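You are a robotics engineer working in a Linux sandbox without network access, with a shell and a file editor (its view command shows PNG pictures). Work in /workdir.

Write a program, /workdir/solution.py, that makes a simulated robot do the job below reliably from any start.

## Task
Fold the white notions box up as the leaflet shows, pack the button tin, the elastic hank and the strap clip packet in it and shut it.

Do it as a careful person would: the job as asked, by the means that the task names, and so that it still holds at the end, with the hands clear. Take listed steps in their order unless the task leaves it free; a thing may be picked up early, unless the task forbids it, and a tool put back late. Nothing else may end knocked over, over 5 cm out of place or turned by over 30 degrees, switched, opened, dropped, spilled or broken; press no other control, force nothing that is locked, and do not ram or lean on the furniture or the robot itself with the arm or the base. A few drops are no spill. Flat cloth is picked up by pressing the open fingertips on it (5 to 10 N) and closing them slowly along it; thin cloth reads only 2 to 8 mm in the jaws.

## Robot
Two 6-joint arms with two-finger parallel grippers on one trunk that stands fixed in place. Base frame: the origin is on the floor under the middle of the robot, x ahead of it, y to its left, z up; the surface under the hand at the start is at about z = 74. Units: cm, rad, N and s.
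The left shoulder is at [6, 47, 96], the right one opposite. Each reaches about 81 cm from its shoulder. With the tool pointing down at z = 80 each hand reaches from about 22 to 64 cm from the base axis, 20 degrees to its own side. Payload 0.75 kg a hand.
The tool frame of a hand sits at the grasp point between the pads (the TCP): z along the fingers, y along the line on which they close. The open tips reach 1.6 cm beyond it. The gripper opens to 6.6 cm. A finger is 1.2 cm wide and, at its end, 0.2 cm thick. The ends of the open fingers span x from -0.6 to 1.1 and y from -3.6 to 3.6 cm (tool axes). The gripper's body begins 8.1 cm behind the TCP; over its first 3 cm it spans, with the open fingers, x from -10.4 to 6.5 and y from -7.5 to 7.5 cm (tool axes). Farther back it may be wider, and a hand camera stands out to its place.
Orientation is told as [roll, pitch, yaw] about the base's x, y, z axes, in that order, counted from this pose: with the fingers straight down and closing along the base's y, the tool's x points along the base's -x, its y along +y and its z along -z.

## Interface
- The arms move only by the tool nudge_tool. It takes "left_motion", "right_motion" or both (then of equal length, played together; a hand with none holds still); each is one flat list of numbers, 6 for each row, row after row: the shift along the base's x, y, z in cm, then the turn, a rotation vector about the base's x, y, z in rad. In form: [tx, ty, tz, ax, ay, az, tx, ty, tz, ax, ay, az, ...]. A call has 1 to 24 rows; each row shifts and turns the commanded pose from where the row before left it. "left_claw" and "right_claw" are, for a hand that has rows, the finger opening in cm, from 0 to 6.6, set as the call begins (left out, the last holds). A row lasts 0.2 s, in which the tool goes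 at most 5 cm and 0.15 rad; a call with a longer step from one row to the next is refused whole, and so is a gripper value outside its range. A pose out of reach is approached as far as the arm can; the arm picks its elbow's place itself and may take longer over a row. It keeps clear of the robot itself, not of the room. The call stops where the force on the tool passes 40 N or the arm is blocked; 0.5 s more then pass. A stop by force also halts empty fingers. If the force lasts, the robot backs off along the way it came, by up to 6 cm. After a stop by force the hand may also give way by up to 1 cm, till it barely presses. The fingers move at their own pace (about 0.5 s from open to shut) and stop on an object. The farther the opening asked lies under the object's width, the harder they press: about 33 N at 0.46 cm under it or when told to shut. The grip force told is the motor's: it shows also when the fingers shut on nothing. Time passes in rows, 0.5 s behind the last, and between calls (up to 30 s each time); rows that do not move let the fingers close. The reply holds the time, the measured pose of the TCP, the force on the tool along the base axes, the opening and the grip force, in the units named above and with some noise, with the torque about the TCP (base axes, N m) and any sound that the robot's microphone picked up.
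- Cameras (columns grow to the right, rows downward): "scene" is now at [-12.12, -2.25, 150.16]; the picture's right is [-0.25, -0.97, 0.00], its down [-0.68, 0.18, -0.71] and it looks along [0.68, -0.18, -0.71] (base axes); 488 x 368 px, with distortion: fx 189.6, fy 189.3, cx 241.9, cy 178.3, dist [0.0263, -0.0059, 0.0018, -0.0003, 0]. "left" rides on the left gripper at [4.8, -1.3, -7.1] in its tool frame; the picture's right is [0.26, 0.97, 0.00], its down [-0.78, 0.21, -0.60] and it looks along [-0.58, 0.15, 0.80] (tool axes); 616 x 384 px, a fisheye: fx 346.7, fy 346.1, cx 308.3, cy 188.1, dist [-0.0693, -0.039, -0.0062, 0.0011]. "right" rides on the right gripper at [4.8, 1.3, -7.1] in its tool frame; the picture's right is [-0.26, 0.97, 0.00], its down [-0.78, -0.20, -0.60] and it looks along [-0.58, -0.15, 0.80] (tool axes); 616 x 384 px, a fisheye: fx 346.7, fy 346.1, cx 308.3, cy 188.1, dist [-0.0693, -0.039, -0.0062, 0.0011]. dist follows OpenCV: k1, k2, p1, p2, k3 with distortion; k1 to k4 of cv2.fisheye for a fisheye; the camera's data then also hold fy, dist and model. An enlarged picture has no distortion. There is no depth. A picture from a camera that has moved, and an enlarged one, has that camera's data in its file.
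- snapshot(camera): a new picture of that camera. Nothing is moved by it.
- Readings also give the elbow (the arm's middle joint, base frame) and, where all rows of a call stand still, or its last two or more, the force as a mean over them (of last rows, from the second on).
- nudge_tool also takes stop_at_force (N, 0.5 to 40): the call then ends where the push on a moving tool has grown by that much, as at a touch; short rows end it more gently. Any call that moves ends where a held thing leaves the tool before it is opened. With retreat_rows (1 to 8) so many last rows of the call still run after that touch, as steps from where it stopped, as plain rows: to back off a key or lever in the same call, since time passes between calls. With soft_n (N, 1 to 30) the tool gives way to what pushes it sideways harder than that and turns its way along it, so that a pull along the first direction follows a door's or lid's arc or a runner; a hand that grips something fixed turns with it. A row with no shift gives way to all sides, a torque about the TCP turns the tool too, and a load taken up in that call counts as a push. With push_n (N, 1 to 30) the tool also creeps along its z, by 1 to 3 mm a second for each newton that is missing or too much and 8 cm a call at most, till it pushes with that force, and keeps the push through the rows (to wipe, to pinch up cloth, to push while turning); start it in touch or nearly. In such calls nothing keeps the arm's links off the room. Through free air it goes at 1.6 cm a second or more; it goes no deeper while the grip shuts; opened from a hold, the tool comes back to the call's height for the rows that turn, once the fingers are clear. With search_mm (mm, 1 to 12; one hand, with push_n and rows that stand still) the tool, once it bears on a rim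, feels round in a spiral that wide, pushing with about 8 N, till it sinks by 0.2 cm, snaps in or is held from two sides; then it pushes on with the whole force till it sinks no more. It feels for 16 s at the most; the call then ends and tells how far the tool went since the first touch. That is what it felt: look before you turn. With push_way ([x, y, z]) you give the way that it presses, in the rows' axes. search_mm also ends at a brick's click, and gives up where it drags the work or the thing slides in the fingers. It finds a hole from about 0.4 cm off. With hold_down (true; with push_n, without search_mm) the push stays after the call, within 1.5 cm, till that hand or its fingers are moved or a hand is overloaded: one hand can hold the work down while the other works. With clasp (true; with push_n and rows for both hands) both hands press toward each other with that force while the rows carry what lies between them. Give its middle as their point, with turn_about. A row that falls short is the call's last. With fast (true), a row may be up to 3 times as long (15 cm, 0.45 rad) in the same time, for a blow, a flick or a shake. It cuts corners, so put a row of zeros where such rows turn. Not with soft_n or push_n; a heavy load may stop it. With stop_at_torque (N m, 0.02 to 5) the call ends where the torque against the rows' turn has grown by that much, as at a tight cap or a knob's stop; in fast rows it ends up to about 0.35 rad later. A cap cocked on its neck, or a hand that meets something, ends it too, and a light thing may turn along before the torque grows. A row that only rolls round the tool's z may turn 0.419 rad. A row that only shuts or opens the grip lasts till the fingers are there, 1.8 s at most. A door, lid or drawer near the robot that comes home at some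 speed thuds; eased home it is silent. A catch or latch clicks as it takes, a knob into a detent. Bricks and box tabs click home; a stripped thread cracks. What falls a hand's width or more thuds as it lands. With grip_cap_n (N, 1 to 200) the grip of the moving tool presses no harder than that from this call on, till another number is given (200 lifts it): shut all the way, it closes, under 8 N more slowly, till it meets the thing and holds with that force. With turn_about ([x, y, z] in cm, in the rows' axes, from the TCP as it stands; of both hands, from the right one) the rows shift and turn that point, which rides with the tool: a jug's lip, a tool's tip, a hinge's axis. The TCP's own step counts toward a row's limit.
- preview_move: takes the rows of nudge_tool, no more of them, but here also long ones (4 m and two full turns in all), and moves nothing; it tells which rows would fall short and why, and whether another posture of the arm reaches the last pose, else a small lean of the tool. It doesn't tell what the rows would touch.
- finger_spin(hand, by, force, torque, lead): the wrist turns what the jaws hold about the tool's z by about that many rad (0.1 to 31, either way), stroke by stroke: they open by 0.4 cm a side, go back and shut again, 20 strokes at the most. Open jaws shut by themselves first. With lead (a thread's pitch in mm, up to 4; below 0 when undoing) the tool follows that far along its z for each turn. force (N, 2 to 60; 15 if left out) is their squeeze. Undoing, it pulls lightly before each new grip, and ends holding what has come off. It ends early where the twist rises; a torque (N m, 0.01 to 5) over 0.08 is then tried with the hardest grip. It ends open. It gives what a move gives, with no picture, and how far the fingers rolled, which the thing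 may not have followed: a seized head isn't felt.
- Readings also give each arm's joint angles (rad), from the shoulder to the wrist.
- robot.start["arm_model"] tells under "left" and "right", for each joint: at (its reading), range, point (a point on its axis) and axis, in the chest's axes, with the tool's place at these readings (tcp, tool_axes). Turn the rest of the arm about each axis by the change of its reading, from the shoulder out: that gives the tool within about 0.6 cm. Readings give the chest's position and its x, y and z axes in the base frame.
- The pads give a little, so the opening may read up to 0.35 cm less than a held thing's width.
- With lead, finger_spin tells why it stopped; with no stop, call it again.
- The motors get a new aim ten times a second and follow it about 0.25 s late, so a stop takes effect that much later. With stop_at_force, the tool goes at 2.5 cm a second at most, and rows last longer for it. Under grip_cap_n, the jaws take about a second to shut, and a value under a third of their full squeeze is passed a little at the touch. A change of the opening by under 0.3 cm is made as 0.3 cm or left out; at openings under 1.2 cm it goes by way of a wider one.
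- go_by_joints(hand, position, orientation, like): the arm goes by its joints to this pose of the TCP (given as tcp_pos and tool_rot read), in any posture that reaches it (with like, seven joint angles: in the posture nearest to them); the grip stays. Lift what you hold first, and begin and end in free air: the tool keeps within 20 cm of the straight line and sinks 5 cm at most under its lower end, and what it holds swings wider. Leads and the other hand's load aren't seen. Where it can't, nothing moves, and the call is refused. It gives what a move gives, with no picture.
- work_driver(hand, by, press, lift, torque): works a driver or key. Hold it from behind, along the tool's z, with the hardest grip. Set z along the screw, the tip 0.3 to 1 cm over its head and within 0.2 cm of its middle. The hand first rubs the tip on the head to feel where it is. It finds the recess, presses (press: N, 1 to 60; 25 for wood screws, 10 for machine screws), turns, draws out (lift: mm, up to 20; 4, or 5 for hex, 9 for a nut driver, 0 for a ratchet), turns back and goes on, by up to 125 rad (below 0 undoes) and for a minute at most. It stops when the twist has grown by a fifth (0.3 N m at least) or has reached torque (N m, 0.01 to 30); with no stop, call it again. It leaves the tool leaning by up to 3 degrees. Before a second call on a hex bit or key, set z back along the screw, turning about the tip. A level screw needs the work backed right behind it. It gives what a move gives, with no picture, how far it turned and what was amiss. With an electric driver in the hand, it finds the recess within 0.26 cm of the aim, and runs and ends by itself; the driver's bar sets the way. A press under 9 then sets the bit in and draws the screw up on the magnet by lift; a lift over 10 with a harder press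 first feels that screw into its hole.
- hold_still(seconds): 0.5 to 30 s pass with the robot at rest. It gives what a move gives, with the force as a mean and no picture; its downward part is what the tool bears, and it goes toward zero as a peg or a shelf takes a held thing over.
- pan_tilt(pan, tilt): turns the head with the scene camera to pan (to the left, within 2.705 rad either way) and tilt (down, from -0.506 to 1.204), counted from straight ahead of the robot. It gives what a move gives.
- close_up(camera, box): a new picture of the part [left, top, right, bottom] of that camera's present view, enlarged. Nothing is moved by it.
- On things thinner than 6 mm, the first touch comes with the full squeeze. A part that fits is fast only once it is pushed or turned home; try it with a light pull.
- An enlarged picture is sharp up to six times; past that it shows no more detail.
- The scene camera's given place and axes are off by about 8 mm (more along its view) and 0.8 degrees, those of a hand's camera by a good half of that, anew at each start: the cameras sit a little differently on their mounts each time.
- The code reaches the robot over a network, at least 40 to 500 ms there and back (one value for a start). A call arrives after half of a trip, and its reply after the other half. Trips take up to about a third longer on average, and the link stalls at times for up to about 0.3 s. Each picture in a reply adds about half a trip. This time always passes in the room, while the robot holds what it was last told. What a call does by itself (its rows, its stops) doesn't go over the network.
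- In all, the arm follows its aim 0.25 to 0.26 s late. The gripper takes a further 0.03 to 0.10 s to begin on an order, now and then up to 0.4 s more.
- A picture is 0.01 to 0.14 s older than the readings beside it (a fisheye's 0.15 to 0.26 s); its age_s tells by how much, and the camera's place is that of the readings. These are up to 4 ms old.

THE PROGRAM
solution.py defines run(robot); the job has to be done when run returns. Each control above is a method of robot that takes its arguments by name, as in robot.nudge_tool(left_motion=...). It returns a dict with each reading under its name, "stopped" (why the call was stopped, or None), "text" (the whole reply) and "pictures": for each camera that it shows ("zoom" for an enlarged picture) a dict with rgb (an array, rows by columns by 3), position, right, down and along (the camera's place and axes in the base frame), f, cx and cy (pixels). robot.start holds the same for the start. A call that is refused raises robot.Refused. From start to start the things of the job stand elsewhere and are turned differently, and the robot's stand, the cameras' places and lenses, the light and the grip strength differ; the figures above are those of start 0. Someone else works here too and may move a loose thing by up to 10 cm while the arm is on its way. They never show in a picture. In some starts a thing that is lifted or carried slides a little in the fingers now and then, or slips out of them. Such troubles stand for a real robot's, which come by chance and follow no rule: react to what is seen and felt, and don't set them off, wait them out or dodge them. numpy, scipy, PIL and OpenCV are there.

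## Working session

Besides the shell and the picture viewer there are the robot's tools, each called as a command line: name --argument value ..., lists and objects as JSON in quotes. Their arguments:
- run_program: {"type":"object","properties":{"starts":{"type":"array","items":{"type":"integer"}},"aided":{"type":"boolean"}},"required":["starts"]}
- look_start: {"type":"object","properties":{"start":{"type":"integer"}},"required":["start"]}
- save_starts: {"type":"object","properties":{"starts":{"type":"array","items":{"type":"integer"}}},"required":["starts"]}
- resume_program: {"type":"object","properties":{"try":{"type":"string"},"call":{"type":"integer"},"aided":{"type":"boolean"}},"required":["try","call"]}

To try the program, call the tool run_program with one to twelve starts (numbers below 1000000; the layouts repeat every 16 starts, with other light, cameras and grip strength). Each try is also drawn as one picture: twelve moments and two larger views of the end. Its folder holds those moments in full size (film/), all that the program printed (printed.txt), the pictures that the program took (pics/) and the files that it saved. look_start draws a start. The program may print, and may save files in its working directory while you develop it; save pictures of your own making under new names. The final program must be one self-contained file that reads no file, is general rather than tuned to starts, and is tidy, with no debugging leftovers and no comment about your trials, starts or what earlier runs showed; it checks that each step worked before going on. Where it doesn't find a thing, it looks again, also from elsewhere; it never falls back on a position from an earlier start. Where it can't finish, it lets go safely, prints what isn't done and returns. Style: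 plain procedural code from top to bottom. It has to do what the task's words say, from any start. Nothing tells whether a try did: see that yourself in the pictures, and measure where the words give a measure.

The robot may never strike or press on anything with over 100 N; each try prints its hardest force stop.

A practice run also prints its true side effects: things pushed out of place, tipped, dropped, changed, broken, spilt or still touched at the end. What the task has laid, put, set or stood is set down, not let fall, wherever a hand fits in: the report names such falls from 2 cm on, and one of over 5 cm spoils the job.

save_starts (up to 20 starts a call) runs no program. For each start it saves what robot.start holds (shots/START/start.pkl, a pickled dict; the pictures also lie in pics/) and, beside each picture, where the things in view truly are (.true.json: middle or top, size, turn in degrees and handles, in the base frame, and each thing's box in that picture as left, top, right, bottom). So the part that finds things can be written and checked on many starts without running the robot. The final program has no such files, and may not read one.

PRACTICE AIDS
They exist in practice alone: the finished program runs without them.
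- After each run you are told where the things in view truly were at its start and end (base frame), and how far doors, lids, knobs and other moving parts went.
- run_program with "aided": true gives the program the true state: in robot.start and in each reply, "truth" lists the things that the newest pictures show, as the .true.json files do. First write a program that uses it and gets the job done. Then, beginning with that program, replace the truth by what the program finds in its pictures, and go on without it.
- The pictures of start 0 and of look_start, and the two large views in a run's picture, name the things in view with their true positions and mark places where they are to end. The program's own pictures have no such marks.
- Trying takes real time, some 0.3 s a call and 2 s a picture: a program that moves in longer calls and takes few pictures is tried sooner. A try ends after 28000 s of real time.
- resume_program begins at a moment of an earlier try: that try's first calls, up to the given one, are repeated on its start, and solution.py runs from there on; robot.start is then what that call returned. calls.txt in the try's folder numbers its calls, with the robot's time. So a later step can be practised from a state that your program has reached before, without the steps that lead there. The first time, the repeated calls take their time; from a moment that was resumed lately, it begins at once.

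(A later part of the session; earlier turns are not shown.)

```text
truly, at the end (base frame, cm): white notions box middle [39.1, 4.8, 74.1], turned -178.0 degrees; button tin middle [35.9, 7.7, 75.3], turned -88.0 degrees; white notions box inside top [39.1, 4.6, 74.3], turned -178.0 degrees; elastic hank middle [42.5, 6.7, 75.2], turned -90.0 degrees; white notions box wall top middle [38.8, 13.1, 78.4], turned to 95.0 degrees (shut 90.0, open 0.0); white notions box front wall middle [38.8, 13.5, 76.3], turned to 89.3 degrees (shut 90.0, open 0.0); white notions box inner wall middle [38.8, 12.8, 76.3], turned to 84.1 degrees (shut 90.0, open 0.0); white notions box lid flap middle [38.8, 12.3, 76.2], turned to 85.1 degrees (shut 90.0, open 0.0); white notions box left front ear middle [44.2, 13.3, 76.3], turned to 89.5 degrees (shut 90.0, open 0.0); white notions box right back ear middle [33.6, -3.7, 76.3], turned to 89.4 degrees (shut 90.0, open 0.0); white notions box right side middle [30.9, 4.5, 76.3], turned to 89.8 degrees (shut 90.0, open 0.0); white notions box right lid wing middle [31.4, 4.1, 76.5], turned to 89.5 degrees (shut 90.0, open 0.0); white notions box back wall middle [39.4, -4.0, 76.3], turned to 87.5 degrees (shut 90.0, open 0.0); white notions box lid middle [39.1, 4.1, 78.2], turned to 94.5 degrees (shut 90.0, open 0.0); white notions box left back ear middle [45.1, -3.4, 76.3], turned to 89.4 degrees (shut 90.0, open 0.0); white notions box left lid wing middle [46.4, 4.6, 76.5], turned to 101.5 degrees (shut 90.0, open 0.0)
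truly, parts that move: white notions box right back ear turns from 90 (shut) to 0 (open) degrees: 0 at the start, -28.3 to 141.6 on the way, 89.4 at the end; white notions box right lid wing turns from 90 (shut) to 0 (open) degrees: 0 at the start, 0 to 161.1 on the way, 89.5 at the end; white notions box right front ear turns from 90 (shut) to 0 (open) degrees: -0 at the start, -28.4 to 143.5 on the way, 89.5 at the end; white notions box right side turns from 90 (shut) to 0 (open) degrees: 0 at the start, -1.3 to 146.7 on the way, 89.8 at the end; white notions box back wall turns from 90 (shut) to 0 (open) degrees: -0 at the start, -0.2 to 90.6 on the way, 87.5 at the end; white notions box wall top turns from 90 (shut) to 0 (open) degrees: -0 at the start, -0 to 97.6 on the way, 95 at the end; white notions box lid turns from 90 (shut) to 0 (open) degrees: 0 at the start, -0.4 to 94.5 on the way, 94.5 at the end; white notions box front wall turns from 90 (shut) to 0 (open) degrees: -0 at the start, -0.2 to 90.6 on the way, 89.3 at the end

start 106: the program ran to its end; ended at 1017 s after 489 calls; force stops 0; side effects: none; picture: runs/105_start106/film.png
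truly, at the start (base frame, cm): white notions box middle [40.4, 8.4, 74.1], turned 180.0 degrees; button tin middle [33.7, 36.0, 75.0], turned -88.0 degrees; white notions box inside top [40.4, 8.3, 74.3], turned 180.0 degrees; elastic hank middle [44.0, 38.2, 74.9], turned -96.0 degrees; strap clip packet middle [42.7, -33.1, 75.0], turned -77.0 degrees; white notions box right lid wing middle [31.0, -13.0, 74.1], turned to 0.0 degrees (shut 90.0, open 0.0); white notions box right back ear middle [30.1, -2.3, 74.1], turned to 0.0 degrees (shut 90.0, open 0.0); white notions box back wall middle [40.4, -2.4, 74.1], turned to -0.0 degrees (shut 90.0, open 0.0); white notions box lid middle [40.4, -12.7, 74.1], turned to 0.0 degrees (shut 90.0, open 0.0); white notions box right side middle [30.1, 8.5, 74.1], turned to 0.0 degrees (shut 90.0, open 0.0); white notions box lid flap middle [40.4, -22.5, 74.1], turned to 0.0 degrees (shut 90.0, open 0.0); white notions box inner wall middle [40.4, 24.2, 74.1], turned to 0.0 degrees (shut 90.0, open 0.0); white notions box wall top middle [40.4, 21.8, 74.1], turned to -0.0 degrees (shut 90.0, open 0.0); white notions box left lid wing middle [49.7, -13.0, 74.1], turned to 0.0 degrees (shut 90.0, open 0.0); white notions box right front ear middle [30.1, 19.5, 74.1], turned to -0.0 degrees (shut 90.0, open 0.0); white notions box front wall middle [40.4, 19.3, 74.1], turned to -0.0 degrees (shut 90.0, open 0.0)
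truly, at the end (base frame, cm): white notions box middle [38.1, 4.7, 74.1], turned 180.0 degrees; button tin middle [35.0, 7.6, 75.3], turned -81.0 degrees; white notions box inside top [38.1, 4.5, 74.3], turned 180.0 degrees; elastic hank middle [41.7, 6.0, 75.2], turned -92.0 degrees; strap clip packet middle [35.4, 1.1, 75.3], turned 0.0 degrees; white notions box wall top middle [38.1, 13.1, 78.4], turned to 94.7 degrees (shut 90.0, open 0.0); white notions box front wall middle [38.1, 13.4, 76.3], turned to 89.4 degrees (shut 90.0, open 0.0); white notions box inner wall middle [38.1, 12.7, 76.3], turned to 84.4 degrees (shut 90.0, open 0.0); white notions box lid flap middle [38.1, 12.2, 76.5], turned to 85.9 degrees (shut 90.0, open 0.0); white notions box right side middle [29.9, 4.7, 76.3], turned to 89.8 degrees (shut 90.0, open 0.0); white notions box right lid wing middle [30.4, 4.3, 76.7], turned to 89.6 degrees (shut 90.0, open 0.0); white notions box lid middle [38.1, 4.0, 78.3], turned to 93.6 degrees (shut 90.0, open 0.0); white notions box right back ear middle [32.3, -3.6, 76.3], turned to 89.3 degrees (shut 90.0, open 0.0); white notions box back wall middle [38.1, -4.1, 76.3], turned to 87.2 degrees (shut 90.0, open 0.0); white notions box left lid wing middle [45.4, 4.2, 76.7], turned to 102.7 degrees (shut 90.0, open 0.0); white notions box left side middle [46.2, 4.7, 76.3], turned to 89.8 degrees (shut 90.0, open 0.0)
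truly, parts that move: white notions box right lid wing turns from 90 (shut) to 0 (open) degrees: 0 at the start, 0 to 160.1 on the way, 89.6 at the end; white notions box right back ear turns from 90 (shut) to 0 (open) degrees: 0 at the start, -24.1 to 144.1 on the way, 89.3 at the end; white notions box back wall turns from 90 (shut) to 0 (open) degrees: -0 at the start, -0.2 to 90.6 on the way, 87.2 at the end; white notions box lid turns from 90 (shut) to 0 (open) degrees: 0 at the start, -0.4 to 93.8 on the way, 93.6 at the end; white notions box right side turns from 90 (shut) to 0 (open) degrees: 0 at the start, 0 to 144.6 on the way, 89.8 at the end; white notions box lid flap turns from 90 (shut) to 0 (open) degrees: 0 at the start, 0 to 127 on the way, 85.9 at the end; white notions box inner wall turns from 90 (shut) to 0 (open) degrees: 0 at the start, -0.1 to 111.1 on the way, 84.4 at the end; white notions box wall top turns from 90 (shut) to 0 (open) degrees: -0 at the start, -0 to 97.7 on the way, 94.7 at the end

start 107: the program ran to its end; ended at 969 s after 518 calls; force stops 0; side effects: none; picture: runs/105_start107/film.png
truly, at the start (base frame, cm): white notions box middle [40.3, 7.7, 74.1], turned -180.0 degrees; button tin middle [30.0, 34.6, 75.0], turned -123.0 degrees; white notions box inside top [40.3, 7.6, 74.3], turned -180.0 degrees; elastic hank middle [44.0, 36.7, 74.9], turned -72.0 degrees; strap clip packet middle [37.7, -32.6, 75.0], turned -78.0 degrees; white notions box inner wall middle [40.3, 23.5, 74.1], turned to 0.0 degrees (shut 90.0, open 0.0); white notions box right back ear middle [30.1, -3.1, 74.1], turned to 0.0 degrees (shut 90.0, open 0.0); white notions box right lid wing middle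 [31.1, -13.7, 74.1], turned to 0.0 degrees (shut 90.0, open 0.0); white notions box back wall middle [40.4, -3.1, 74.1], turned to -0.0 degrees (shut 90.0, open 0.0); white notions box wall top middle [40.3, 21.1, 74.1], turned to -0.0 degrees (shut 90.0, open 0.0); white notions box lid middle [40.5, -13.4, 74.1], turned to 0.0 degrees (shut 90.0, open 0.0); white notions box front wall middle [40.3, 18.6, 74.1], turned to -0.0 degrees (shut 90.0, open 0.0); white notions box left front ear middle [50.6, 18.8, 74.1], turned to -0.0 degrees (shut 90.0, open 0.0); white notions box right side middle [30.0, 7.7, 74.1], turned to 0.0 degrees (shut 90.0, open 0.0); white notions box left lid wing middle [49.8, -13.6, 74.1], turned to 0.0 degrees (shut 90.0, open 0.0); white notions box lid flap middle [40.5, -23.2, 74.1], turned to 0.0 degrees (shut 90.0, open 0.0)
truly, at the end (base frame, cm): white notions box middle [39.2, 5.4, 74.1], turned -178.0 degrees; button tin middle [36.1, 7.9, 75.3], turned -84.0 degrees; white notions box inside top [39.2, 5.2, 74.3], turned -178.0 degrees; elastic hank middle [42.6, 6.5, 75.2], turned -89.0 degrees; strap clip packet middle [37.5, 1.7, 75.3], turned 1.0 degrees; white notions box wall top middle [38.9, 13.7, 78.4], turned to 94.9 degrees (shut 90.0, open 0.0); white notions box front wall middle [38.9, 14.0, 76.3], turned to 89.3 degrees (shut 90.0, open 0.0); white notions box lid flap middle [38.9, 12.9, 76.8], turned to 87.1 degrees (shut 90.0, open 0.0); white notions box inner wall middle [38.9, 13.3, 76.3], turned to 84.1 degrees (shut 90.0, open 0.0); white notions box right side middle [31.0, 5.1, 76.3], turned to 89.8 degrees (shut 90.0, open 0.0); white notions box right lid wing middle [31.5, 4.7, 76.9], turned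 to 90.5 degrees (shut 90.0, open 0.0); white notions box lid middle [39.2, 4.7, 78.5], turned to 92.3 degrees (shut 90.0, open 0.0); white notions box right back ear middle [33.8, -3.2, 76.3], turned to 89.4 degrees (shut 90.0, open 0.0); white notions box back wall middle [39.5, -3.4, 76.3], turned to 87.3 degrees (shut 90.0, open 0.0); white notions box left lid wing middle [46.6, 5.2, 76.9], turned to 101.5 degrees (shut 90.0, open 0.0); white notions box left side middle [47.3, 5.6, 76.3], turned to 89.8 degrees (shut 90.0, open 0.0)
truly, parts that move: white notions box inner wall turns from 90 (shut) to 0 (open) degrees: 0 at the start, 0 to 110.1 on the way, 84.1 at the end; white notions box right back ear turns from 90 (shut) to 0 (open) degrees: 0 at the start, -28.1 to 144 on the way, 89.4 at the end; white notions box right lid wing turns from 90 (shut) to 0 (open) degrees: 0 at the start, 0 to 163.4 on the way, 90.5 at the end; white notions box back wall turns from 90 (shut) to 0 (open) degrees: -0 at the start, -0.3 to 90.6 on the way, 87.3 at the end; white notions box wall top turns from 90 (shut) to 0 (open) degrees: -0 at the start, -0 to 97.4 on the way, 94.9 at the end; white notions box lid turns from 90 (shut) to 0 (open) degrees: 0 at the start, -0.5 to 92.8 on the way, 92.3 at the end; white notions box front wall turns from 90 (shut) to 0 (open) degrees: -0 at the start, -0.1 to 90.6 on the way, 89.3 at the end; white notions box left front ear turns from 90 (shut) to 0 (open) degrees: -0 at the start, -30.5 to 145.1 on the way, 89.5 at the end

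start 108: the program ran to its end; ended at 952 s after 483 calls; force stops 1, the hardest at 40 N; side effects: none; picture: runs/105_start108/film.png
truly, at the start (base frame, cm): white notions box middle [39.8, 9.6, 74.1], turned 171.0 degrees; button tin middle [27.3, 34.1, 75.0], turned -101.0 degrees; white notions box inside top [39.8, 9.4, 74.3], turned 171.0 degrees; elastic hank middle [42.6, 35.7, 74.9], turned -93.0 degrees; strap clip packet middle [36.2, -35.6, 75.0], turned -98.0 degrees; white notions box lid middle [36.7, -11.3, 74.1], turned to 0.0 degrees (shut 90.0, open 0.0); white notions box back wall middle [38.2, -1.1, 74.1], turned to -0.0 degrees (shut 90.0, open 0.0); white notions box right lid wing middle [27.4, -10.2, 74.1], turned to 0.0 degrees (shut 90.0, open 0.0); white notions box right back ear middle [28.0, 0.5, 74.1], turned to 0.0 degrees (shut 90.0, open 0.0); white notions box left lid wing middle [45.9, -13.0, 74.1], turned to 0.0 degrees (shut 90.0, open 0.0); white notions box lid flap middle [35.2, -21.0, 74.1], turned to 0.0 degrees (shut 90.0, open 0.0); white notions box left back ear middle [48.4, -2.6, 74.1], turned to 0.0 degrees (shut 90.0, open 0.0); white notions box inner wall middle [42.2, 25.2, 74.1], turned to 0.0 degrees (shut 90.0, open 0.0); white notions box wall top middle [41.8, 22.7, 74.1], turned to -0.0 degrees (shut 90.0, open 0.0); blue sample shorts middle [60.0, 54.3, 77.1], its own corners (two of the hem, then the upper outer ends) [[55.8, 50.3, 74.1], [68.5, 53.1, 74.2], [65.0, 58.0, 74.1], [51.4, 59.0, 74.1]], the middle of its top edge [60.3, 65.1, 74.4], 23% lying open; white notions box right side middle [29.6, 11.1, 74.1], turned to 0.0 degrees (shut 90.0, open 0.0)
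truly, at the end (base frame, cm): white notions box middle [38.6, 5.3, 74.1], turned 179.0 degrees; button tin middle [35.6, 8.2, 75.3], turned -104.0 degrees; white notions box inside top [38.6, 5.1, 74.3], turned 179.0 degrees; elastic hank middle [42.2, 6.7, 75.2], turned -90.0 degrees; strap clip packet middle [36.2, 1.6, 75.3], turned 0.0 degrees; white notions box wall top middle [38.7, 13.6, 78.4], turned to 95.0 degrees (shut 90.0, open 0.0); white notions box front wall middle [38.7, 14.0, 76.3], turned to 89.3 degrees (shut 90.0, open 0.0); white notions box lid flap middle [38.7, 12.8, 76.8], turned to 86.7 degrees (shut 90.0, open 0.0); white notions box inner wall middle [38.7, 13.2, 76.3], turned to 84.1 degrees (shut 90.0, open 0.0); white notions box right side middle [30.5, 5.4, 76.3], turned to 89.8 degrees (shut 90.0, open 0.0); white notions box right lid wing middle [30.9, 4.9, 76.8], turned to 90.3 degrees (shut 90.0, open 0.0); white notions box lid middle [38.6, 4.6, 78.5], turned to 92.7 degrees (shut 90.0, open 0.0); white notions box right back ear middle [32.8, -3.0, 76.3], turned to 89.3 degrees (shut 90.0, open 0.0); white notions box back wall middle [38.5, -3.5, 76.3], turned to 87.1 degrees (shut 90.0, open 0.0); white notions box left back ear middle [44.3, -3.1, 76.3], turned to 89.3 degrees (shut 90.0, open 0.0); white notions box left lid wing middle [46.0, 4.8, 76.9], turned to 102.2 degrees (shut 90.0, open 0.0)
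truly, parts that move: white notions box lid turns from 90 (shut) to 0 (open) degrees: 0 at the start, -0.4 to 92.7 on the way, 92.7 at the end; white notions box back wall turns from 90 (shut) to 0 (open) degrees: -0 at the start, -0.3 to 90.6 on the way, 87.1 at the end; white notions box right lid wing turns from 90 (shut) to 0 (open) degrees: 0 at the start, 0 to 162.2 on the way, 90.3 at the end; white notions box right back ear turns from 90 (shut) to 0 (open) degrees: 0 at the start, -26.5 to 144.4 on the way, 89.3 at the end; white notions box left lid wing turns from 90 (shut) to 0 (open) degrees: 0 at the start, 0 to 171.4 on the way, 102.2 at the end; white notions box lid flap turns from 90 (shut) to 0 (open) degrees: 0 at the start, 0 to 129.9 on the way, 86.7 at the end; white notions box left back ear turns from 90 (shut) to 0 (open) degrees: 0 at the start, -27.9 to 147.6 on the way, 89.3 at the end; white notions box inner wall turns from 90 (shut) to 0 (open) degrees: 0 at the start, 0 to 110.1 on the way, 84.1 at the end

start 109: the program ran to its end; ended at 1190 s after 554 calls; force stops 1, the hardest at 40 N; side effects: none; picture: runs/105_start109/film.png
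truly, at the start (base frame, cm): white notions box middle [45.8, -7.4, 74.1], turned 168.0 degrees; button tin middle [37.2, 25.0, 75.0], turned -90.0 degrees; white notions box inside top [45.8, -7.5, 74.3], turned 168.0 degrees; elastic hank middle [51.2, 21.0, 74.9], turned -116.0 degrees; strap clip packet middle [44.4, -49.0, 75.0], turned -87.0 degrees; white notions box right back ear middle [33.5, -15.8, 74.1], turned to 0.0 degrees (shut 90.0, open 0.0); white notions box back wall middle [43.6, -18.0, 74.1], turned to -0.0 degrees (shut 90.0, open 0.0); white notions box right lid wing middle [32.3, -26.4, 74.1], turned to 0.0 degrees (shut 90.0, open 0.0); white notions box lid middle [41.5, -28.1, 74.1], turned to 0.0 degrees (shut 90.0, open 0.0); white notions box right side middle [35.7, -5.3, 74.1], turned to 0.0 degrees (shut 90.0, open 0.0); white notions box left back ear middle [53.7, -20.0, 74.1], turned to 0.0 degrees (shut 90.0, open 0.0); white notions box left lid wing middle [50.6, -30.2, 74.1], turned to 0.0 degrees (shut 90.0, open 0.0); white notions box lid flap middle [39.5, -37.7, 74.1], turned to 0.0 degrees (shut 90.0, open 0.0); white notions box left side middle [55.9, -9.5, 74.1], turned to 0.0 degrees (shut 90.0, open 0.0); white notions box right front ear middle [38.0, 5.5, 74.1], turned to -0.0 degrees (shut 90.0, open 0.0); white notions box front wall middle [48.0, 3.2, 74.1], turned to -0.0 degrees (shut 90.0, open 0.0)
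truly, at the end (base frame, cm): white notions box middle [38.5, 4.7, 74.1], turned 176.0 degrees; button tin middle [35.7, 8.0, 75.3], turned -103.0 degrees; white notions box inside top [38.5, 4.6, 74.3], turned 176.0 degrees; elastic hank middle [42.1, 6.0, 75.2], turned -93.0 degrees; strap clip packet middle [35.4, 1.1, 75.3], turned -3.0 degrees; white notions box wall top middle [39.0, 13.1, 78.4], turned to 94.9 degrees (shut 90.0, open 0.0); white notions box front wall middle [39.0, 13.4, 76.3], turned to 89.4 degrees (shut 90.0, open 0.0); white notions box inner wall middle [39.0, 12.7, 76.3], turned to 84.1 degrees (shut 90.0, open 0.0); white notions box lid flap middle [38.9, 12.2, 76.4], turned to 85.4 degrees (shut 90.0, open 0.0); white notions box right side middle [30.3, 5.2, 76.3], turned to 89.8 degrees (shut 90.0, open 0.0); white notions box right lid wing middle [30.8, 4.7, 76.6], turned to 89.7 degrees (shut 90.0, open 0.0); white notions box lid middle [38.4, 4.0, 78.3], turned to 94.1 degrees (shut 90.0, open 0.0); white notions box right back ear middle [32.3, -3.3, 76.3], turned to 89.3 degrees (shut 90.0, open 0.0); white notions box back wall middle [37.9, -4.0, 76.3], turned to 87.2 degrees (shut 90.0, open 0.0); white notions box left back ear middle [43.7, -4.0, 76.3], turned to 89.3 degrees (shut 90.0, open 0.0); white notions box left lid wing middle [45.8, 3.8, 76.6], turned to 102.1 degrees (shut 90.0, open 0.0)
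truly, parts that move: white notions box right back ear turns from 90 (shut) to 0 (open) degrees: 0 at the start, -27.6 to 144.6 on the way, 89.3 at the end; white notions box back wall turns from 90 (shut) to 0 (open) degrees: -0 at the start, -0.3 to 90.6 on the way, 87.2 at the end; white notions box right lid wing turns from 90 (shut) to 0 (open) degrees: 0 at the start, 0 to 162 on the way, 89.7 at the end; white notions box lid turns from 90 (shut) to 0 (open) degrees: 0 at the start, -0.4 to 94.1 on the way, 94.1 at the end; white notions box right side turns from 90 (shut) to 0 (open) degrees: 0 at the start, -2.2 to 145.9 on the way, 89.8 at the end; white notions box left back ear turns from 90 (shut) to 0 (open) degrees: 0 at the start, -28 to 148.2 on the way, 89.3 at the end; white notions box left lid wing turns from 90 (shut) to 0 (open) degrees: 0 at the start, 0 to 171 on the way, 102.1 at the end; white notions box lid flap turns from 90 (shut) to 0 (open) degrees: 0 at the start, -0.1 to 125.6 on the way, 85.4 at the end

start 110: the program ran to its end; ended at 1039 s after 562 calls; force stops 1, the hardest at 40 N; side effects: none; picture: runs/105_start110/film.png
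truly, at the start (base frame, cm): white notions box middle [37.5, 8.5, 74.1], turned 175.0 degrees; button tin middle [29.7, 42.0, 75.0], turned -74.0 degrees; white notions box inside top [37.5, 8.3, 74.3], turned 175.0 degrees; elastic hank middle [41.6, 38.8, 74.9], turned -51.0 degrees; strap clip packet middle [39.6, -33.4, 75.0], turned -87.0 degrees; white notions box back wall middle [36.6, -2.3, 74.1], turned to -0.0 degrees (shut 90.0, open 0.0); white notions box right back ear middle [26.4, -1.4, 74.1], turned to 0.0 degrees (shut 90.0, open 0.0); white notions box lid middle [35.7, -12.6, 74.1], turned to 0.0 degrees (shut 90.0, open 0.0); white notions box left back ear middle [46.9, -3.1, 74.1], turned to 0.0 degrees (shut 90.0, open 0.0); white notions box right lid wing middle [26.4, -12.1, 74.1], turned to 0.0 degrees (shut 90.0, open 0.0); white notions box right side middle [27.2, 9.3, 74.1], turned to 0.0 degrees (shut 90.0, open 0.0); white notions box left lid wing middle [45.0, -13.7, 74.1], turned to 0.0 degrees (shut 90.0, open 0.0); white notions box left side middle [47.8, 7.6, 74.1], turned to 0.0 degrees (shut 90.0, open 0.0); white notions box inner wall middle [38.8, 24.2, 74.1], turned to 0.0 degrees (shut 90.0, open 0.0); white notions box wall top middle [38.6, 21.7, 74.1], turned to -0.0 degrees (shut 90.0, open 0.0); blue sample shorts middle [59.9, 59.3, 77.1], its own corners (two of the hem, then the upper outer ends) [[55.8, 55.3, 74.1], [68.5, 58.1, 74.2], [64.9, 63.1, 74.1], [51.4, 64.0, 74.1]], the middle of its top edge [60.3, 70.1, 74.4], 23% lying open
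truly, at the end (base frame, cm): white notions box middle [38.1, 4.8, 74.1], turned 179.0 degrees; button tin middle [35.3, 7.7, 75.3], turned -55.0 degrees; white notions box inside top [38.1, 4.7, 74.3], turned 179.0 degrees; elastic hank middle [41.9, 6.1, 75.2], turned -91.0 degrees; strap clip packet middle [35.6, 1.1, 75.3], turned 0.0 degrees; white notions box wall top middle [38.3, 13.2, 78.4], turned to 94.9 degrees (shut 90.0, open 0.0); white notions box front wall middle [38.3, 13.5, 76.3], turned to 89.3 degrees (shut 90.0, open 0.0); white notions box inner wall middle [38.3, 12.8, 76.3], turned to 84.1 degrees (shut 90.0, open 0.0); white notions box lid flap middle [38.3, 12.4, 76.6], turned to 86.3 degrees (shut 90.0, open 0.0); white notions box right side middle [30.0, 5.0, 76.3], turned to 89.8 degrees (shut 90.0, open 0.0); white notions box right lid wing middle [30.4, 4.6, 76.7], turned to 89.4 degrees (shut 90.0, open 0.0); white notions box lid middle [38.1, 4.1, 78.4], turned to 93.2 degrees (shut 90.0, open 0.0); white notions box right back ear middle [32.3, -3.4, 76.3], turned to 89.3 degrees (shut 90.0, open 0.0); white notions box back wall middle [38.0, -3.9, 76.3], turned to 87.3 degrees (shut 90.0, open 0.0); white notions box left lid wing middle [45.5, 4.3, 76.8], turned to 103.1 degrees (shut 90.0, open 0.0); white notions box left side middle [46.3, 4.7, 76.3], turned to 89.8 degrees (shut 90.0, open 0.0)
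truly, parts that move: white notions box back wall turns from 90 (shut) to 0 (open) degrees: -0 at the start, -0.3 to 90.6 on the way, 87.3 at the end; white notions box right back ear turns from 90 (shut) to 0 (open) degrees: 0 at the start, -27.9 to 145.1 on the way, 89.3 at the end; white notions box lid turns from 90 (shut) to 0 (open) degrees: 0 at the start, -0.4 to 93.3 on the way, 93.2 at the end; white notions box left back ear turns from 90 (shut) to 0 (open) degrees: 0 at the start, -27.9 to 154 on the way, 90.7 at the end; white notions box right lid wing turns from 90 (shut) to 0 (open) degrees: 0 at the start, 0 to 160.1 on the way, 89.4 at the end; white notions box right side turns from 90 (shut) to 0 (open) degrees: 0 at the start, 0 to 146.1 on the way, 89.8 at the end; white notions box left lid wing turns from 90 (shut) to 0 (open) degrees: 0 at the start, 0 to 172 on the way, 103.1 at the end; white notions box left side turns from 90 (shut) to 0 (open) degrees: 0 at the start, 0 to 146.1 on the way, 89.8 at the end
Again: the near wing is not to be seen

start 111: the program ran to its end; ended at 1248 s after 534 calls; force stops 0; side effects: none; picture: runs/105_start111/film.png
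truly, at the start (base frame, cm): white notions box middle [48.8, 3.1, 74.1], turned 179.0 degrees; button tin middle [37.9, 29.2, 75.0], turned -98.0 degrees; white notions box inside top [48.8, 2.9, 74.3], turned 179.0 degrees; elastic hank middle [51.6, 33.7, 74.9], turned -53.0 degrees; strap clip packet middle [45.3, -38.3, 75.0], turned -68.0 degrees; white notions box right front ear middle [38.7, 14.3, 74.1], turned to -0.0 degrees (shut 90.0, open 0.0); white notions box inner wall middle [49.1, 18.8, 74.1], turned to 0.0 degrees (shut 90.0, open 0.0); white notions box wall top middle [49.1, 16.4, 74.1], turned to -0.0 degrees (shut 90.0, open 0.0); white notions box front wall middle [49.0, 13.9, 74.1], turned to -0.0 degrees (shut 90.0, open 0.0); white notions box right back ear middle [38.2, -7.5, 74.1], turned to 0.0 degrees (shut 90.0, open 0.0); white notions box right lid wing middle [38.9, -18.1, 74.1], turned to 0.0 degrees (shut 90.0, open 0.0); white notions box right side middle [38.4, 3.3, 74.1], turned to 0.0 degrees (shut 90.0, open 0.0); white notions box back wall middle [48.5, -7.7, 74.1], turned to -0.0 degrees (shut 90.0, open 0.0); white notions box lid middle [48.3, -18.0, 74.1], turned to 0.0 degrees (shut 90.0, open 0.0); white notions box left front ear middle [59.3, 13.9, 74.1], turned to -0.0 degrees (shut 90.0, open 0.0); white notions box lid flap middle [48.1, -27.9, 74.1], turned to 0.0 degrees (shut 90.0, open 0.0)
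truly, at the end (base frame, cm): white notions box middle [38.8, 5.0, 74.1], turned -178.0 degrees; button tin middle [35.8, 8.0, 75.3], turned -101.0 degrees; white notions box inside top [38.8, 4.8, 74.3], turned -178.0 degrees; elastic hank middle [42.3, 6.9, 75.2], turned -86.0 degrees; white notions box wall top middle [38.5, 13.4, 78.4], turned to 94.9 degrees (shut 90.0, open 0.0); white notions box front wall middle [38.5, 13.7, 76.3], turned to 89.4 degrees (shut 90.0, open 0.0); white notions box inner wall middle [38.5, 13.0, 76.3], turned to 84.1 degrees (shut 90.0, open 0.0); white notions box lid flap middle [38.6, 12.5, 76.4], turned to 85.7 degrees (shut 90.0, open 0.0); white notions box left front ear middle [44.0, 13.5, 76.3], turned to 89.5 degrees (shut 90.0, open 0.0); white notions box right side middle [30.6, 4.8, 76.3], turned to 89.8 degrees (shut 90.0, open 0.0); white notions box right lid wing middle [31.1, 4.3, 76.6], turned to 89.7 degrees (shut 90.0, open 0.0); white notions box lid middle [38.8, 4.3, 78.3], turned to 93.9 degrees (shut 90.0, open 0.0); white notions box right back ear middle [33.3, -3.5, 76.3], turned to 89.4 degrees (shut 90.0, open 0.0); white notions box back wall middle [39.1, -3.7, 76.3], turned to 87.4 degrees (shut 90.0, open 0.0); white notions box left lid wing middle [46.2, 4.8, 76.6], turned to 99.3 degrees (shut 90.0, open 0.0); white notions box left side middle [46.9, 5.3, 76.3], turned to 89.8 degrees (shut 90.0, open 0.0)
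truly, parts that move: white notions box right front ear turns from 90 (shut) to 0 (open) degrees: -0 at the start, -28.2 to 139.1 on the way, 89.5 at the end; white notions box inner wall turns from 90 (shut) to 0 (open) degrees: 0 at the start, -0.1 to 110.6 on the way, 84.1 at the end; white notions box wall top turns from 90 (shut) to 0 (open) degrees: -0 at the start, -0 to 97.3 on the way, 94.9 at the end; white notions box front wall turns from 90 (shut) to 0 (open) degrees: -0 at the start, -0.2 to 91 on the way, 89.4 at the end; white notions box right back ear turns from 90 (shut) to 0 (open) degrees: 0 at the start, -28.2 to 142.4 on the way, 89.4 at the end; white notions box right lid wing turns from 90 (shut) to 0 (open) degrees: 0 at the start, 0 to 161.1 on the way, 89.7 at the end; white notions box right side turns from 90 (shut) to 0 (open) degrees: 0 at the start, -2.7 to 146.6 on the way, 89.8 at the end; white notions box back wall turns from 90 (shut) to 0 (open) degrees: -0 at the start, -0.2 to 90.6 on the way, 87.4 at the end
```

View /workdir/runs/105_start105/film.png

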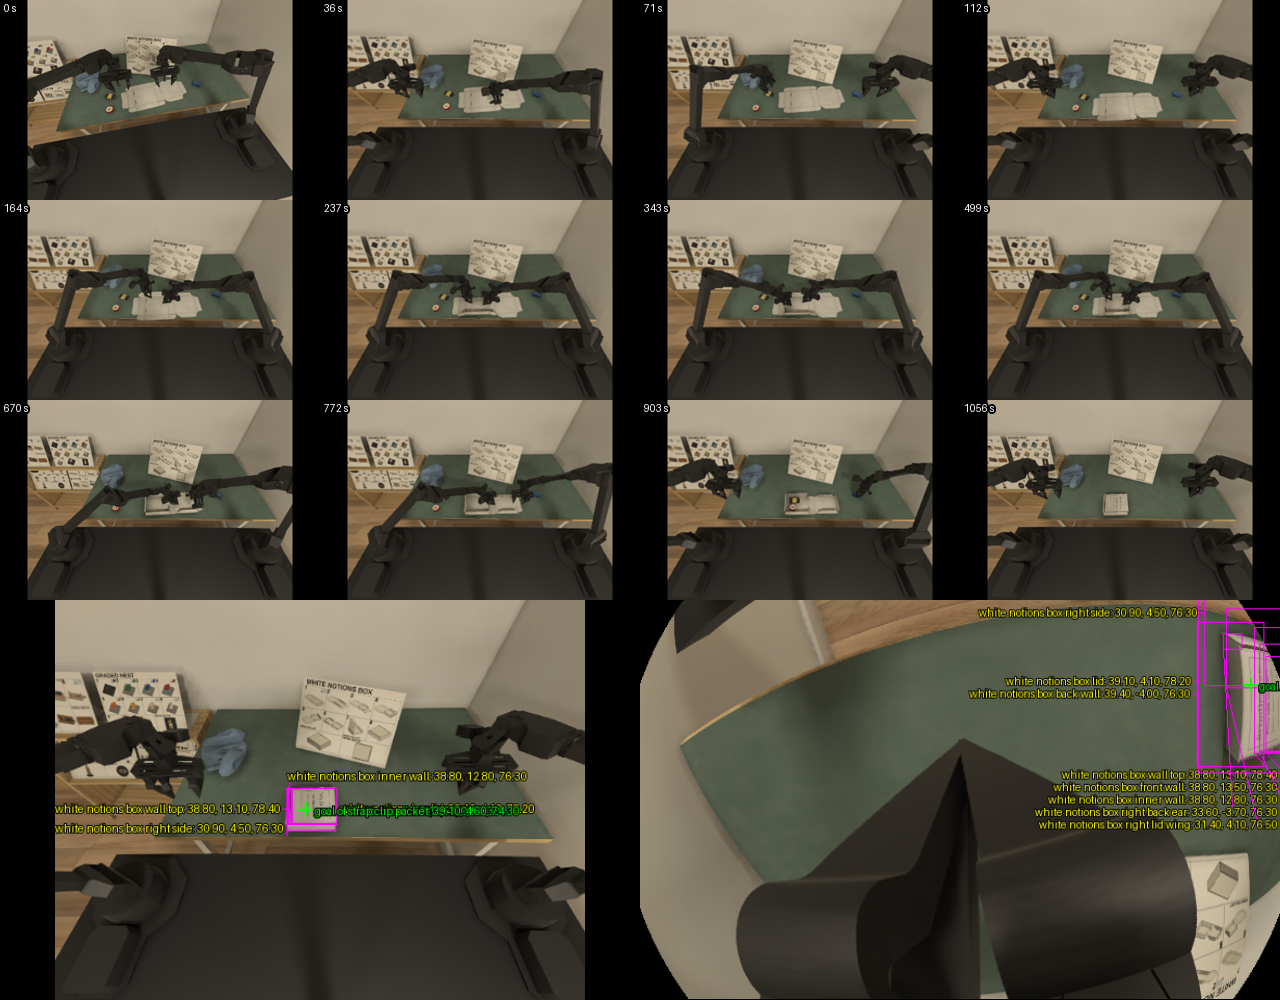

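```bash
cd /workdir && cp solution.py tmp/final_105.py && ls runs/105_start105 runs/105_start105/film && ls runs/105_start105/pics | tail -20 && for s in 100 101 102 103 104 105 106 107 108 109 110 111; do echo "== $s: $(cat runs/105_start$s/printed.txt | tr '\n' '|')"; done
```

```text
runs/105_start105:
calls.txt
film
film.png
pics
printed.txt
solution.py

runs/105_start105/film:
00_0s.png
01_36s.png
02_71s.png
03_112s.png
04_164s.png
05_237s.png
06_343s.png
07_499s.png
08_670s.png
09_772s.png
10_903s.png
11_1056s.png
466_left.json
466_left.png
477_left.json
477_left.png
479_zoom.json
479_zoom.png
482_right.json
482_right.png
484_right.json
484_right.png
500_right.json
500_right.png
503_zoom.json
503_zoom.png
520_zoom.json
520_zoom.png
538_zoom.json
538_zoom.png
559_zoom.json
559_zoom.png
== 100: 
== 101: 
== 102: 
== 103: 
== 104: 
== 105: 
== 106: 
== 107: 
== 108: 
== 109: 
== 110: Again: the near wing is not to be seen|
== 111: 
```

```bash
cd /workdir && cat > dev/endviews.py <<'EOF'
import sys,glob,re,cv2,numpy as np
run=sys.argv[1]
tiles=[]
for d in sorted(glob.glob(f'/workdir/runs/{run}_start*'),key=lambda s:int(s.split('start')[-1])):
    z=sorted(glob.glob(d+'/pics/*_zoom.png'),key=lambda s:int(s.split('/')[-1].split('_')[0]))
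    pair=[]
    for f in (z[-4],z[-1]):
        im=cv2.imread(f); h,w=im.shape[:2]
        im=im[int(h*.2):int(h*.85),int(w*.15):int(w*.85)]
        im=cv2.resize(im,(320,223),interpolation=cv2.INTER_AREA)
        cv2.putText(im,d.split('start')[-1]+' '+f.split('/')[-1][:-9],(3,14),0,0.5,(0,255,255),1)
        pair.append(im)
    tiles.append(np.hstack(pair))
while len(tiles)%2: tiles.append(np.zeros_like(tiles[0]))
cv2.imwrite('/workdir/tmp/endviews.png',np.vstack([np.hstack(tiles[i:i+2]) for i in range(0,len(tiles),2)]))
EOF
python3 dev/endviews.py 105
```

```text
(no output)
```

View /workdir/tmp/endviews.png

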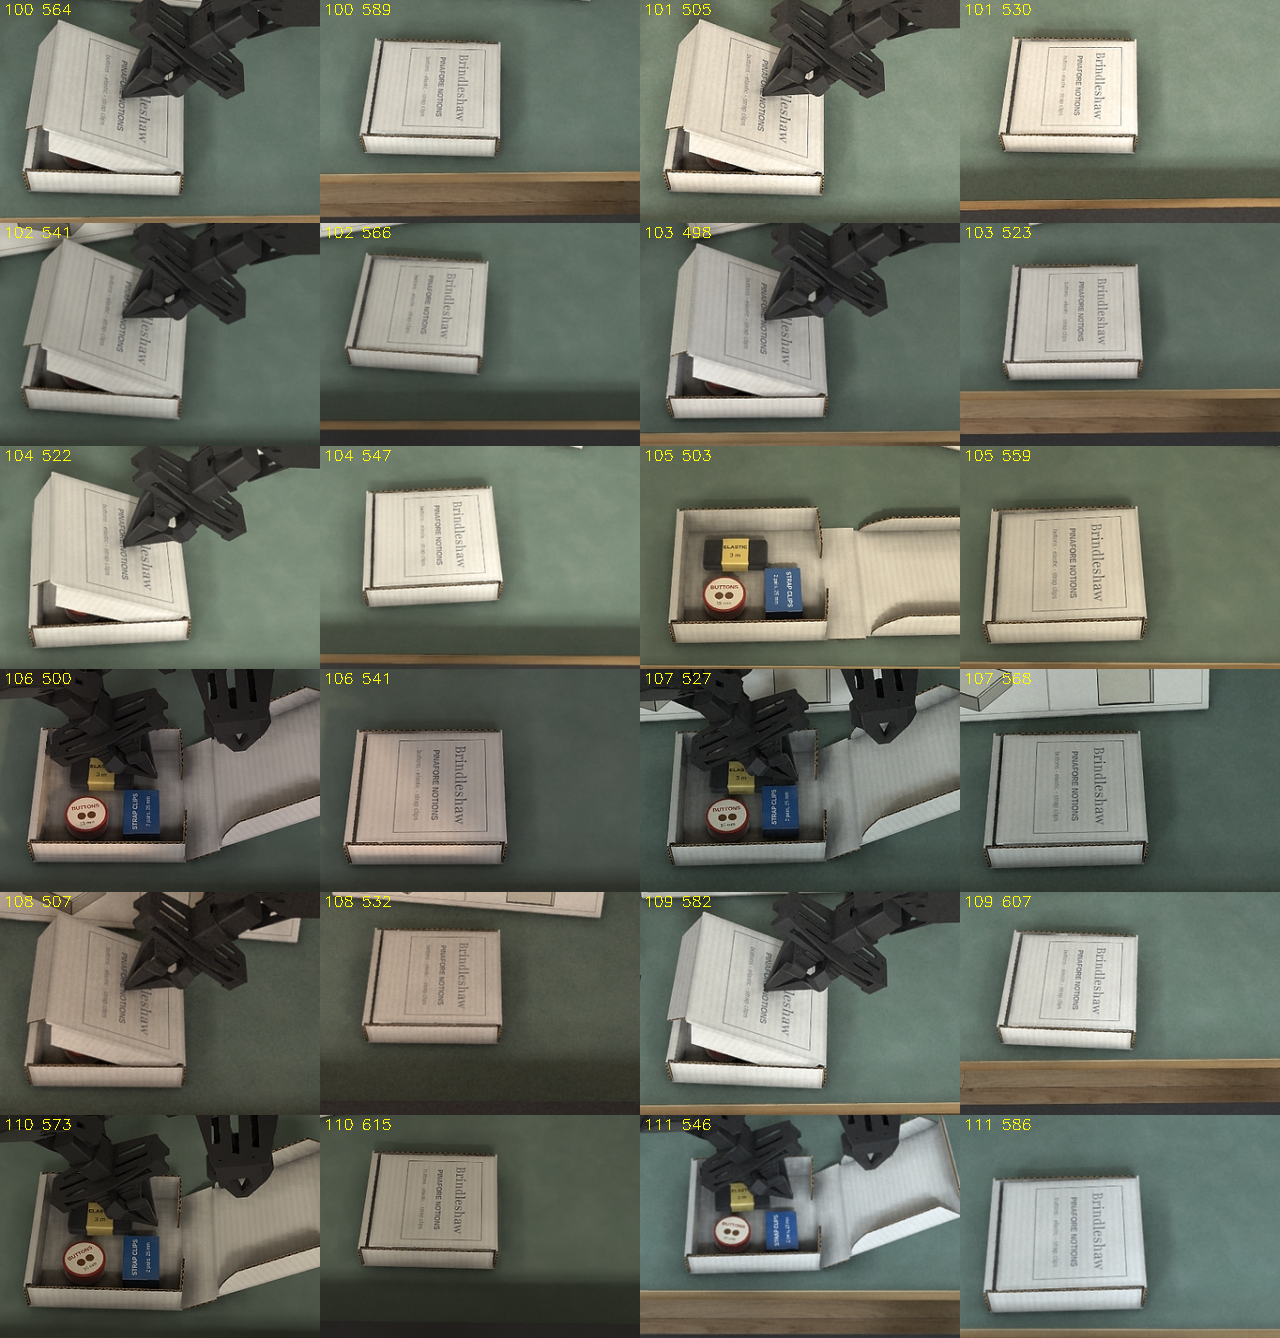

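```bash
cd /workdir && cat dev/wings.py && python3 dev/wings.py 104 | head -60; ls pics tmp | grep -i -E 'leaf' ; grep -n -B12 -A6 'Again' runs/104_start61/log.txt | cut -c1-260
```

```text
import sys,glob,re
for d in sorted(glob.glob(f'/workdir/runs/{sys.argv[1]}_*'),key=lambda s:int(s.split('start')[1])):
    on=False;out=[];prev=None
    for l in open(d+'/log.txt'):
        if l.startswith('=== '): on='wings' in l; out+=['|'] if on else []
        if on and ' true' in l and '| box' in l:
            g=lambda k:(re.search(' '+k+r'=(-?\d+)',l) or [0,0])[1]
            s=f"{g('nwing')}/{g('fwing')}/{g('flap')}y{l.split(']')[-1].strip()}"
            if s!=prev: out.append(s)
            prev=s
        if on and 'STOP' in l: out.append('!')
    print(d.split('_')[-1],' '.join(out))
start60 | 0/0/0y1 18/0/0y2 96/0/0y2 96/19/0y-1 96/101/0y-1 96/101/17y-1 96/101/77y-1
start61 | 0/0/0y0 22/0/0y1 96/0/0y1 | 98/0/0y1 98/20/0y-1 98/103/0y-1 98/103/18y-1 98/103/76y-1
start62 | 0/0/0y-1 18/0/0y-1 96/0/0y-1 96/19/0y-2 96/103/0y-2 96/103/18y-2 95/103/78y-2
start63 | 0/0/0y5 17/0/0y6 97/0/0y7 | 97/0/0y3 97/18/0y1 97/103/0y1 97/103/15y1 97/103/82y1
start64 | 0/0/0y-4 18/0/0y-4 96/0/0y-3 96/19/0y-6 96/102/0y-6 96/102/18y-6 96/102/75y-6
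start65 | 0/0/0y4 16/0/0y5 94/0/0y5 94/18/0y2 94/103/0y2 94/103/16y2 94/103/76y2
start66 | 0/0/0y-8 17/0/0y-7 93/0/0y-7 ! 93/19/0y-9 93/103/0y-9 93/103/5y-9 93/103/21y-9 93/103/77y-9
start67 | 0/0/0y1 21/0/0y1 95/0/0y1 95/18/0y-1 95/101/0y-1 95/101/12y-1 95/101/74y-1
start68 | 0/0/0y0 ! 15/0/0y1 91/0/0y3 101/0/0y3 101/19/0y0 101/103/0y0 101/103/16y0 101/103/78y0
start69 | 0/0/0y-4 ! 0/0/0y-3 18/0/0y-3 95/0/0y-2 95/20/0y-3 95/103/0y-3 95/103/18y-3 95/103/75y-3
start70 | 0/0/0y-1 16/0/0y0 95/0/0y0 95/20/0y-4 95/102/0y-4 95/102/17y-3 95/102/74y-4
start71 | 0/0/0y2 22/0/0y3 96/0/0y4 96/18/0y1 96/103/0y1 96/103/15y1 96/103/79y1
162-[354] fit  right share 0.65 n 41 sur 1.0 place [37.65  3.29] 0.4 FS=87 NS=91 FFE=86 NFE=86 FBE=89 NBE=86 FW=90 WT=82 IW=98 nwing=103
163-[354]  true FS=89 NS=89 FFE=86? NFE=86? FBE=87 NBE=85 FW=52? WT=82 IW=97 nwing=96 | box [38.1, 3.5] 1 
164-[356] POOR FIT right share 0.99 n 68 shows False t 1.2
165-[356] fit  right share 0.99 n 68 sur 1.2 place [37.66  3.25] 0.4 FS=87 NS=91 FFE=86 NFE=86 FBE=89 NBE=86 FW=90 WT=82 IW=98 nwing=93
166-[356]  true FS=89 NS=89 FFE=86? NFE=86? FBE=87 NBE=85 FW=52? WT=82 IW=97 nwing=96 | box [38.1, 3.5] 1 
167-[357] POOR FIT scene share 0.70 n 166 shows True t 1.4
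168-[359] POOR FIT scene share 0.68 n 185 shows True t 1.4
169-[359] fit  scene share 0.68 n 185 sur 0.3 place [37.62  3.34] 0.4 FS=87 NS=91 FFE=86 NFE=86 FBE=89 NBE=86 FW=90 WT=82 IW=98 nwing=98
170-[359]  true FS=89 NS=89 FFE=86? NFE=86? FBE=87 NBE=85 FW=52? WT=82 IW=97 nwing=96 | box [38.1, 3.5] 1 
171-[359] POOR FIT scene share 0.64 n 174 shows True t 1.4
172-[359] fit  scene share 0.70 n 166 sur 1.0 place [37.62  3.31] 0.4 FS=87 NS=91 FFE=86 NFE=86 FBE=89 NBE=87 FW=90 WT=82 IW=98 nwing=57
173-[359]  true FS=89 NS=89 FFE=86? NFE=86? FBE=87 NBE=85 FW=52? WT=82 IW=97 nwing=96 | box [38.1, 3.5] 1 
174:Again: the near wing is not to be seen
175-[367] fit  scene share 0.84 n 327 sur 0.8 place [37.67  3.32] 0.3 FS=88 NS=91 FFE=86 NFE=86 FBE=88 NBE=86 FW=92 WT=83 IW=98 nwing=57
176-[367]  true FS=89? NS=89? FFE=90 NFE=90 FBE=87? NBE=85 FW=89 WT=82 IW=97 nwing=96 | box [38.1, 3.5] 1 
177-=== slide_box at call 367 t 679
178-   true button tin [-0.37 24.71] -90.0 75.0 0 believed [-0.74 24.48]
179-   true elastic hank [ 9.65 25.64] -114.0 74.9 0 believed [ 9.35 25.59]
180-   true strap clip packet [  5.38 -52.6 ] -87.0 75.0 0 believed [  5.79 -52.04]
```

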